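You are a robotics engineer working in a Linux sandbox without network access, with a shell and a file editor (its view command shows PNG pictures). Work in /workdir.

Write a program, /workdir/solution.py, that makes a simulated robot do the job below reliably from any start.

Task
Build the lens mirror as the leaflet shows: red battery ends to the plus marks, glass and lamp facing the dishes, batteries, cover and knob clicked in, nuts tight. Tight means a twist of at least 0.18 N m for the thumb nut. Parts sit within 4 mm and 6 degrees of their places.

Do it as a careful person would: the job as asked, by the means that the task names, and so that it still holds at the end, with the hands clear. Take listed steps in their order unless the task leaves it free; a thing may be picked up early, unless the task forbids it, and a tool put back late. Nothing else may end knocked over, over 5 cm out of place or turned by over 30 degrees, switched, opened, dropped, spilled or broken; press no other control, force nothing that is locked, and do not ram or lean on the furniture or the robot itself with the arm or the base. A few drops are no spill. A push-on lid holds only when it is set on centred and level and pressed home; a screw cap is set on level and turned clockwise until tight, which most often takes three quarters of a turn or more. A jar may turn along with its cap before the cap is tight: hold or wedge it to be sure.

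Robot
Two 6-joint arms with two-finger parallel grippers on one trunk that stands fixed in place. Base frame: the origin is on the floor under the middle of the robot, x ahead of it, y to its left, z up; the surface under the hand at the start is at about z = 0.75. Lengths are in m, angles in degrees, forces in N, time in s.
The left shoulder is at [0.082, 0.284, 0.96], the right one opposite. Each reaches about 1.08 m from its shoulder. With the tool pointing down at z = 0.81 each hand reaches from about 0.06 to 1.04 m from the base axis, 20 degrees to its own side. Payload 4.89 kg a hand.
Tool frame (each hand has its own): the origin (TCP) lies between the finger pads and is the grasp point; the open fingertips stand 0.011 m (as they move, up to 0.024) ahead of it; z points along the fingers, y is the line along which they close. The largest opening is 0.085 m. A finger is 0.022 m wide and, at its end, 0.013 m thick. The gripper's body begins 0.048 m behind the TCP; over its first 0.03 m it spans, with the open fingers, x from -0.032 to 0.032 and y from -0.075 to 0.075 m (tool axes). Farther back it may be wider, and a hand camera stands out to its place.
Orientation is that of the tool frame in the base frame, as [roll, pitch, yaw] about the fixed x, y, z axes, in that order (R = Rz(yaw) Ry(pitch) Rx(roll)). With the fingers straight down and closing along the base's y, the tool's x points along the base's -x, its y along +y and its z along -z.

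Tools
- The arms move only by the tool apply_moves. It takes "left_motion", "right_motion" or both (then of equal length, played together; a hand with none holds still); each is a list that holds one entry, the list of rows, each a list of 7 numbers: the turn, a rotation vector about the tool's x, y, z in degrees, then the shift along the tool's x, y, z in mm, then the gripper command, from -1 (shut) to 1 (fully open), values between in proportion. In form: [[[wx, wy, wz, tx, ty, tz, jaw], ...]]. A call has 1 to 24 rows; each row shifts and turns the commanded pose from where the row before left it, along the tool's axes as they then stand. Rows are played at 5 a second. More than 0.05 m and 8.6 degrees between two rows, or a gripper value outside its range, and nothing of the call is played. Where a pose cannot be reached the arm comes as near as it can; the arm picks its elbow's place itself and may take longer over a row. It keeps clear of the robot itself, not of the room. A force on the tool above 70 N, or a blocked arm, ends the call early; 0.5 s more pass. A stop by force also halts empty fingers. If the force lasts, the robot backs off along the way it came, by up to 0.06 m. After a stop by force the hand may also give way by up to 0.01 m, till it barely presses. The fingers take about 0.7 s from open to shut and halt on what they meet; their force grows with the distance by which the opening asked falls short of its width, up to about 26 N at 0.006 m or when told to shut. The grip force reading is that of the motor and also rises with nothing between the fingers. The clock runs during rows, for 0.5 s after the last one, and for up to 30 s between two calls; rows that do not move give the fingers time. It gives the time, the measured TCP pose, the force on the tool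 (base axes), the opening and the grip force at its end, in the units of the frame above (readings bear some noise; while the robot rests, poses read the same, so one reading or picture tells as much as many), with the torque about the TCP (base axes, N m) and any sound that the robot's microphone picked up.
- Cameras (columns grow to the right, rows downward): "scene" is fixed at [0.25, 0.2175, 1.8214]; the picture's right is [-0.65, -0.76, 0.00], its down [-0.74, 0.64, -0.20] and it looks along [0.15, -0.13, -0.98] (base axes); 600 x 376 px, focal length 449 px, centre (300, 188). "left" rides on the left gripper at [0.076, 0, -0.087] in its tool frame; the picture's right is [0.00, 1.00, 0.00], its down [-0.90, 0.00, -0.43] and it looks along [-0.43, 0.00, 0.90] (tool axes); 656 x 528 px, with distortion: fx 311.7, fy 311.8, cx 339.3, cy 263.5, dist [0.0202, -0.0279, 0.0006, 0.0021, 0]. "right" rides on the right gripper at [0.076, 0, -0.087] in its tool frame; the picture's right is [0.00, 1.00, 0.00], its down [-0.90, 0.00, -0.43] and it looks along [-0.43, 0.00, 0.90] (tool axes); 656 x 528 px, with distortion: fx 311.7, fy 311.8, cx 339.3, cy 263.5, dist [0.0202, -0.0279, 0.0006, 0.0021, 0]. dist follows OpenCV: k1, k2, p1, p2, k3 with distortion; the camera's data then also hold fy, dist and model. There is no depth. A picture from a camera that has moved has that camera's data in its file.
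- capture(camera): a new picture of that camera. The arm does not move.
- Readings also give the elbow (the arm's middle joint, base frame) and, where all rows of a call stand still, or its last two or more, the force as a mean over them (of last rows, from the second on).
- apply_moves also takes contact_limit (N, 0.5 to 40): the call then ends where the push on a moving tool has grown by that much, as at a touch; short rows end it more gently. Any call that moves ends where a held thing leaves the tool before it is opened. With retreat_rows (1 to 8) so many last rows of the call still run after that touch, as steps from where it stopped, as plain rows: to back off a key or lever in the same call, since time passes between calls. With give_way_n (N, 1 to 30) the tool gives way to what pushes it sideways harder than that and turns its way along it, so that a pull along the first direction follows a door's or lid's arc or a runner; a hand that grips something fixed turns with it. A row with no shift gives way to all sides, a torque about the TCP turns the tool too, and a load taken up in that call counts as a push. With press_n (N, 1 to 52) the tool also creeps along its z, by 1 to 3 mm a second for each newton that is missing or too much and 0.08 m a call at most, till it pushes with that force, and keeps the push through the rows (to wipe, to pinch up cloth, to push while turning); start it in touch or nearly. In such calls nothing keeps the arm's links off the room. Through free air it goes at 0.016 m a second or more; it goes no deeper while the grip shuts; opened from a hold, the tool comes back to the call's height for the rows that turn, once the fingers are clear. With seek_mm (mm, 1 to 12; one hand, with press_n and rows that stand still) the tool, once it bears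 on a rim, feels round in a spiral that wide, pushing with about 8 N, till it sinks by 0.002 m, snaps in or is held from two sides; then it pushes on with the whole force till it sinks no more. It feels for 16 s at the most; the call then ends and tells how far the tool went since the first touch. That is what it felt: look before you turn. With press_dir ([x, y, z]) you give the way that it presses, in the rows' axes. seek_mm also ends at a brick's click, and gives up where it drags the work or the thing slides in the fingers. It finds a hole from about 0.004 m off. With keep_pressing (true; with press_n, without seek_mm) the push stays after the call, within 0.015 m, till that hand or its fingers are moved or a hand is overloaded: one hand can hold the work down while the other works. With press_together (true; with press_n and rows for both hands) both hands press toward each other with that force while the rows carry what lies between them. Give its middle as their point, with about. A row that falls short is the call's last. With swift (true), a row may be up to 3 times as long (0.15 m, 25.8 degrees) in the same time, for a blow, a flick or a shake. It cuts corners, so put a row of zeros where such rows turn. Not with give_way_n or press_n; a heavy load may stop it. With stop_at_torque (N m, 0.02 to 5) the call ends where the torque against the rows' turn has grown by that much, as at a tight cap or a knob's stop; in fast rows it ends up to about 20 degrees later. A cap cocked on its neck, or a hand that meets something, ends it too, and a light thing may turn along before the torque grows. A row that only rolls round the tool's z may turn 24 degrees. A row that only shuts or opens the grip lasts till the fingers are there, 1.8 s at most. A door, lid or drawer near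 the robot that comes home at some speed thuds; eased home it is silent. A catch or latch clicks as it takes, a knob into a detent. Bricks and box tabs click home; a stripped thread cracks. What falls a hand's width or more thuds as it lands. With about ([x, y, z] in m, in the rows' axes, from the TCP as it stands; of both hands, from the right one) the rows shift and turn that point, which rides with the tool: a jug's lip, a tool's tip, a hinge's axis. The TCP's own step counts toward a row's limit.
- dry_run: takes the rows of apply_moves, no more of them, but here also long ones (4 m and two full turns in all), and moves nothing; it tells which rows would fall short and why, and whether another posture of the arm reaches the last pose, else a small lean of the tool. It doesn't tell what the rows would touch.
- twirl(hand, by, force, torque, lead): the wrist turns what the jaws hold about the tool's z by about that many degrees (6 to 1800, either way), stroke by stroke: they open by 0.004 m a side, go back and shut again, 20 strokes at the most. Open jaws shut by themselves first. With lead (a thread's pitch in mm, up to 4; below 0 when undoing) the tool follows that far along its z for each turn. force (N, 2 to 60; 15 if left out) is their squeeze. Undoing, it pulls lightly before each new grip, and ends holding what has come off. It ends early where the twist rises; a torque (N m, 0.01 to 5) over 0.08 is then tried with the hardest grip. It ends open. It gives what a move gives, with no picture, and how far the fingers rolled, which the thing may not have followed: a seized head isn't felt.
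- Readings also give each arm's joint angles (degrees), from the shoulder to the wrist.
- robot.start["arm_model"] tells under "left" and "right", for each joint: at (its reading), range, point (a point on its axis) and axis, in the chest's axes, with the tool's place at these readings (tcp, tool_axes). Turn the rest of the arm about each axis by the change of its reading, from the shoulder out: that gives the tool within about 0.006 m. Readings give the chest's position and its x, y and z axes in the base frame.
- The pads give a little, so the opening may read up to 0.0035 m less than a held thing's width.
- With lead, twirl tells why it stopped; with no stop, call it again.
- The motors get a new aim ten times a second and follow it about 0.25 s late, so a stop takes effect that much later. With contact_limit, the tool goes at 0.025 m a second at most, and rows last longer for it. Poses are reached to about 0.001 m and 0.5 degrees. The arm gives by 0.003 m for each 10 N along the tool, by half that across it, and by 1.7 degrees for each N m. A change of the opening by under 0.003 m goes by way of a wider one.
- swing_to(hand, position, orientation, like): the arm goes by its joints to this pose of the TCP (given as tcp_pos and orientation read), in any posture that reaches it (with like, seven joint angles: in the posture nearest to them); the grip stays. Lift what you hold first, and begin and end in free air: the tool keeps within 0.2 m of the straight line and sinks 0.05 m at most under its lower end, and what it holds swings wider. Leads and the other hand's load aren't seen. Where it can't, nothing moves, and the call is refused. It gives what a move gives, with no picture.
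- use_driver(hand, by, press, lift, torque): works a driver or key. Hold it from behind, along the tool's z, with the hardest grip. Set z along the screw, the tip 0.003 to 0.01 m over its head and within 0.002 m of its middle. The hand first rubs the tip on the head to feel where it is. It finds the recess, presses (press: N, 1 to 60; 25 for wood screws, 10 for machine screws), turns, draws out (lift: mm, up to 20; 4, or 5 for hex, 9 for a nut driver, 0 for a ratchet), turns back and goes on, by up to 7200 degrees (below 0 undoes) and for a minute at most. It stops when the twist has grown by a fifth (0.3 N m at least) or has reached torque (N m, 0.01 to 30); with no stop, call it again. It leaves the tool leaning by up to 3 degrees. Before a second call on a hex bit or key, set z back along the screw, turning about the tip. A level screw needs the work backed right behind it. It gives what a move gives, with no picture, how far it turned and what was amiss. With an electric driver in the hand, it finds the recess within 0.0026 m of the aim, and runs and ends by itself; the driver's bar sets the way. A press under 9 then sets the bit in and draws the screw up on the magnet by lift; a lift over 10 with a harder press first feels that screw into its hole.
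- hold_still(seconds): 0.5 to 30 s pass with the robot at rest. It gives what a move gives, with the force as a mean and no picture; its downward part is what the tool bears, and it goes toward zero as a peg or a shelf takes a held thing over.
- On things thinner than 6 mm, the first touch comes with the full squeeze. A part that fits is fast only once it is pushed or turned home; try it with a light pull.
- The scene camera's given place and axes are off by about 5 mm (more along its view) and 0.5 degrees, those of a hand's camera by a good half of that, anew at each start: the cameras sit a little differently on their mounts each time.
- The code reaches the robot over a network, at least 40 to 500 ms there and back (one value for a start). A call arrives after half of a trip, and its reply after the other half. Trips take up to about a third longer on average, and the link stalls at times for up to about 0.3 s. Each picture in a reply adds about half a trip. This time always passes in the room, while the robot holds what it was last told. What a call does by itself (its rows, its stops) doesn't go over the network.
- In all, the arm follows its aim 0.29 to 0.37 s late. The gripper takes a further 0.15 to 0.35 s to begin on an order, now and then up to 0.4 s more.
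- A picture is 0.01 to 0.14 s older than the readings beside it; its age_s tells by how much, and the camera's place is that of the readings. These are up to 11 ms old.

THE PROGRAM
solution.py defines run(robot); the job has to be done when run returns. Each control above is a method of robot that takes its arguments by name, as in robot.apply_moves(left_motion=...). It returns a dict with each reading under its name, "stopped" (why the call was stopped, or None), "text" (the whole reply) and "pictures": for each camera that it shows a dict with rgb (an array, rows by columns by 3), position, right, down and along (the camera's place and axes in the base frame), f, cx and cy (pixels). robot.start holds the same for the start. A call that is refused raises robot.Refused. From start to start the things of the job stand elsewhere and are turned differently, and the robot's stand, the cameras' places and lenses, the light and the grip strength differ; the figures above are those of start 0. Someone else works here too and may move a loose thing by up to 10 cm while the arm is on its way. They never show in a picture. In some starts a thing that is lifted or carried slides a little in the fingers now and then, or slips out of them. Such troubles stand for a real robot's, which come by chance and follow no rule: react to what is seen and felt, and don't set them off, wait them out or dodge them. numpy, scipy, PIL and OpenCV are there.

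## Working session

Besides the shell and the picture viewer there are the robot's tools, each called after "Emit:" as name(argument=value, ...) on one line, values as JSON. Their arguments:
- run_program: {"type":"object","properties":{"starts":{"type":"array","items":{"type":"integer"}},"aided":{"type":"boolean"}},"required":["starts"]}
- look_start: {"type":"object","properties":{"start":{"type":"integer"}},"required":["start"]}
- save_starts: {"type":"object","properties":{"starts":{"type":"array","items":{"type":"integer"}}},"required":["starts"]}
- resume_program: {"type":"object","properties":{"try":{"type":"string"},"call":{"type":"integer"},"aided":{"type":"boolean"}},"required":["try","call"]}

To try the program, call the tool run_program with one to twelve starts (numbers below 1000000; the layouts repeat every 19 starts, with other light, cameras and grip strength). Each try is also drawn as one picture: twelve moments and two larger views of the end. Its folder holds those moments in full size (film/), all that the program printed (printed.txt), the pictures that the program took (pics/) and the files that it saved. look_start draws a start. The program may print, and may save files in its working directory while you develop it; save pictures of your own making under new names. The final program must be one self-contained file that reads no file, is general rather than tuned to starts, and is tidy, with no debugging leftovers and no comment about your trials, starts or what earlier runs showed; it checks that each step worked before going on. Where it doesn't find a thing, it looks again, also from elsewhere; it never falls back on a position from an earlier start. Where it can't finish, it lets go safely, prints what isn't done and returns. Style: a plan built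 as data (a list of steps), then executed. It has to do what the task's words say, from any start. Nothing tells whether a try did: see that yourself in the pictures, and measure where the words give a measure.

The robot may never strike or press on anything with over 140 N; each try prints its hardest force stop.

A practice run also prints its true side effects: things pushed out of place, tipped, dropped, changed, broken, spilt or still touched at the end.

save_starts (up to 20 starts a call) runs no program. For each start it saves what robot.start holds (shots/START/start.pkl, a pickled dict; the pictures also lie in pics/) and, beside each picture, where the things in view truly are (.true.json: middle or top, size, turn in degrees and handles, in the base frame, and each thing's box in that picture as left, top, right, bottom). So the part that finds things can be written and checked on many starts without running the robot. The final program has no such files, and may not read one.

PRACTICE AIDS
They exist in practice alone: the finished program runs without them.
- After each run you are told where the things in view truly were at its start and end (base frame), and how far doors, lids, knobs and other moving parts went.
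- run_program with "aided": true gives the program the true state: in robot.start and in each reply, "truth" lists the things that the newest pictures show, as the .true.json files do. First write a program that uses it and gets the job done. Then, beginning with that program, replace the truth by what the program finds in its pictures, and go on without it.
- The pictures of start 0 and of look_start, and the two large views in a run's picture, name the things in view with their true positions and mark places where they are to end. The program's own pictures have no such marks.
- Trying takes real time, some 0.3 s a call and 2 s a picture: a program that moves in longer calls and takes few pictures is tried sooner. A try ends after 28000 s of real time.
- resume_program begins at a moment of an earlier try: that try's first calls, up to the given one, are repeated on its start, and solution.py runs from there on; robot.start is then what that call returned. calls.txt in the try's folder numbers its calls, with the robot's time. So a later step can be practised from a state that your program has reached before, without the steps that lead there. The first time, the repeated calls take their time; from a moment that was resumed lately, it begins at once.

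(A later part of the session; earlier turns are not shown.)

View /workdir/tmp/a.png

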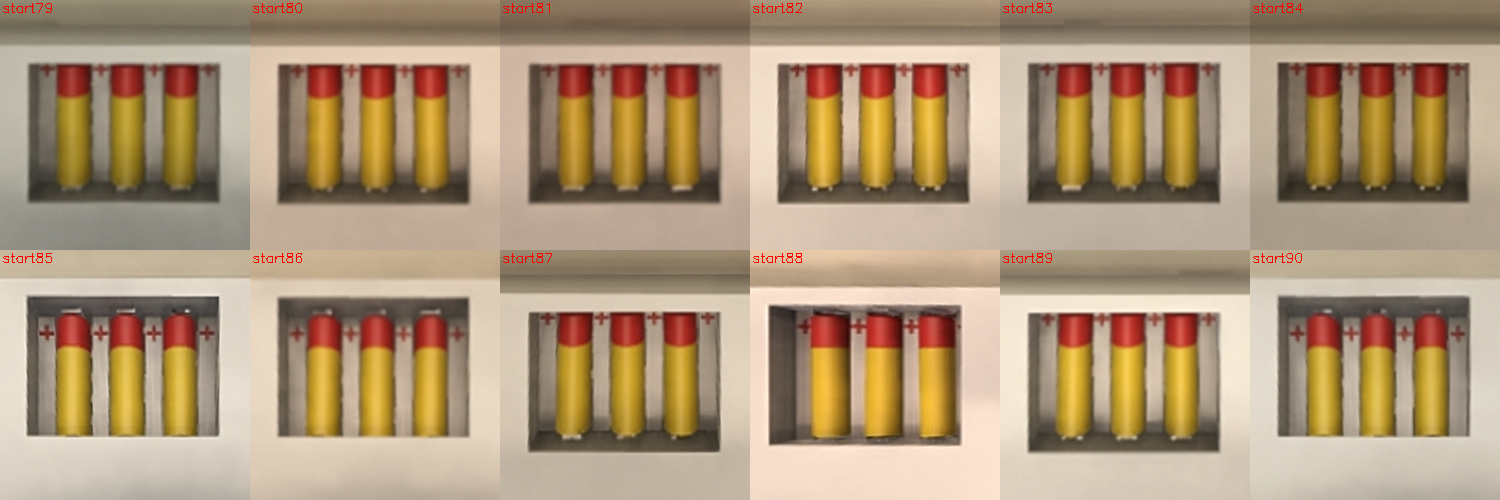

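View /workdir/runs/025_start84/film.png

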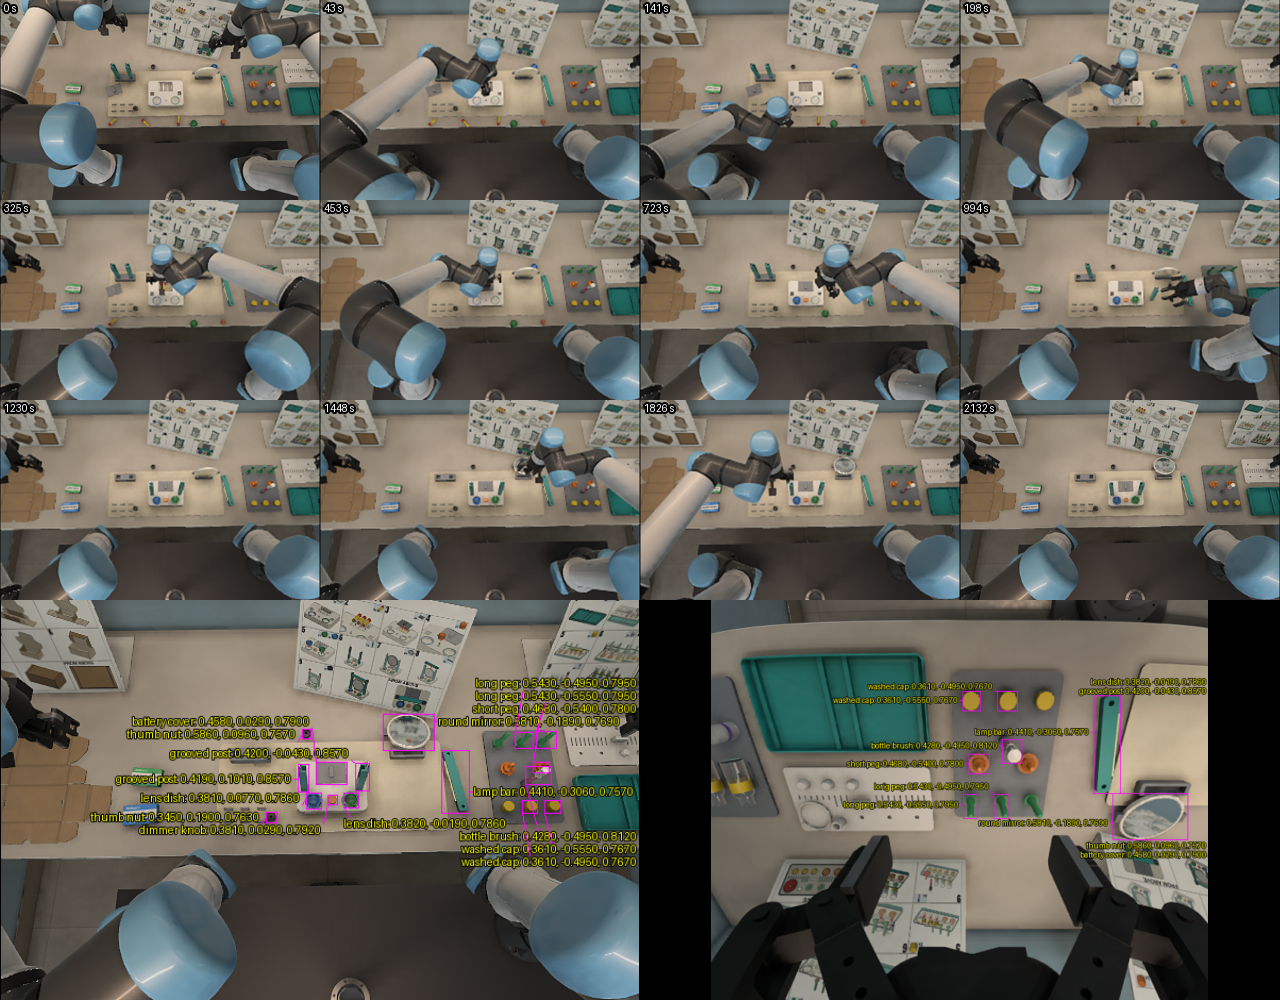

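```bash
cd /workdir; cmp solution.py backup/solution_025.py && echo same; python3 -m py_compile solution.py && echo compiles; wc -l solution.py; grep -nE "open\(|imread|imwrite|pickle|np\.load|np\.save|truth" solution.py | head; for d in runs/025_start*; do echo "== $d"; cat $d/printed.txt | tail -n 14; done
```

```text
same
compiles
2224 solution.py
== runs/025_start79
done: left battery
done: right battery
done: battery cover
done: dimmer knob
done: blue dish
done: green dish
done: right post
done: left post
done: mirror
done: lamp bar
done: right nut
  left nut: the left hand was stopped on its way (stopped in row 15 (left hand): the held thing left the tool; the commanded pose is now the measured one)
done: left nut
the lens mirror is built
== runs/025_start80
done: middle battery
done: left battery
done: right battery
done: battery cover
done: dimmer knob
done: blue dish
done: green dish
done: right post
done: left post
done: mirror
done: lamp bar
done: right nut
done: left nut
the lens mirror is built
== runs/025_start81
done: middle battery
done: left battery
done: right battery
done: battery cover
done: dimmer knob
done: blue dish
done: green dish
done: right post
done: left post
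done: mirror
done: lamp bar
done: right nut
done: left nut
the lens mirror is built
== runs/025_start82
done: left battery
  right battery: the battery is no longer where it was
done: right battery
done: battery cover
done: dimmer knob
done: blue dish
done: green dish
done: right post
done: left post
done: mirror
done: lamp bar
done: right nut
done: left nut
the lens mirror is built
== runs/025_start83
done: right battery
done: battery cover
done: dimmer knob
done: blue dish
done: green dish
done: right post
done: left post
done: mirror
done: lamp bar
  right nut: the nut is no longer where it was
  right nut: the left hand was stopped on its way (stopped in row 8 (left hand): the held thing left the tool; the commanded pose is now the measured one)
done: right nut
done: left nut
the lens mirror is built
== runs/025_start84
done: blue dish
  green dish: the right hand was stopped on its way (stopped in row 12 (right hand): the held thing left the tool; the commanded pose is now the measured one)
done: green dish
  right post: the left hand was stopped on its way (stopped in row 16 (left hand): the held thing left the tool; the commanded pose is now the measured one)
done: right post
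done: left post
  mirror: the mirror does not go in
  mirror: the mirror is no longer where it was
  mirror: the mirror is no longer where it was
  mirror: the fingers had no room at the mirror
  mirror: the mirror did not come up with the fingers
  mirror: the mirror did not come up with the fingers
  mirror: the mirror is no longer where it was
not done: mirror, lamp bar, right nut, left nut
== runs/025_start85
done: left battery
  right battery: the left hand was stopped on its way (stopped in row 7 (left hand): the held thing left the tool; the commanded pose is now the measured one)
done: right battery
done: battery cover
done: dimmer knob
done: blue dish
done: green dish
done: right post
done: left post
done: mirror
done: lamp bar
done: right nut
done: left nut
the lens mirror is built
== runs/025_start86
done: green dish
  right post: the left hand was stopped on its way (stopped in row 24 (left hand): the held thing left the tool; the commanded pose is now the measured one)
done: right post
done: left post
done: mirror
done: lamp bar
done: right nut
  left nut: the left hand was stopped on its way (stopped in row 18 (left hand): the held thing left the tool; the commanded pose is now the measured one)
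  left nut: the fingers met something on their way to the nut
  left nut: the nut does not sit right
  left nut: the nut does not go on its stud
  left nut: the right hand was stopped on its way (stopped in row 24 (right hand): the held thing left the tool; the commanded pose is now the measured one)
done: left nut
the lens mirror is built
== runs/025_start87
done: left battery
done: right battery
  battery cover: the cover did not come up with the fingers
done: battery cover
done: dimmer knob
done: blue dish
done: green dish
done: right post
done: left post
done: mirror
done: lamp bar
done: right nut
done: left nut
the lens mirror is built
== runs/025_start88
done: left battery
done: right battery
done: battery cover
done: dimmer knob
  blue dish: the right hand was stopped on its way (stopped in row 15 (right hand): the held thing left the tool; the commanded pose is now the measured one)
done: blue dish
done: green dish
done: right post
done: left post
done: mirror
done: lamp bar
done: right nut
done: left nut
the lens mirror is built
== runs/025_start89
done: middle battery
done: left battery
done: right battery
done: battery cover
done: dimmer knob
done: blue dish
done: green dish
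done: right post
done: left post
done: mirror
done: lamp bar
done: right nut
done: left nut
the lens mirror is built
== runs/025_start90
done: middle battery
done: left battery
done: right battery
done: battery cover
done: dimmer knob
done: blue dish
done: green dish
done: right post
done: left post
done: mirror
done: lamp bar
done: right nut
done: left nut
the lens mirror is built
```

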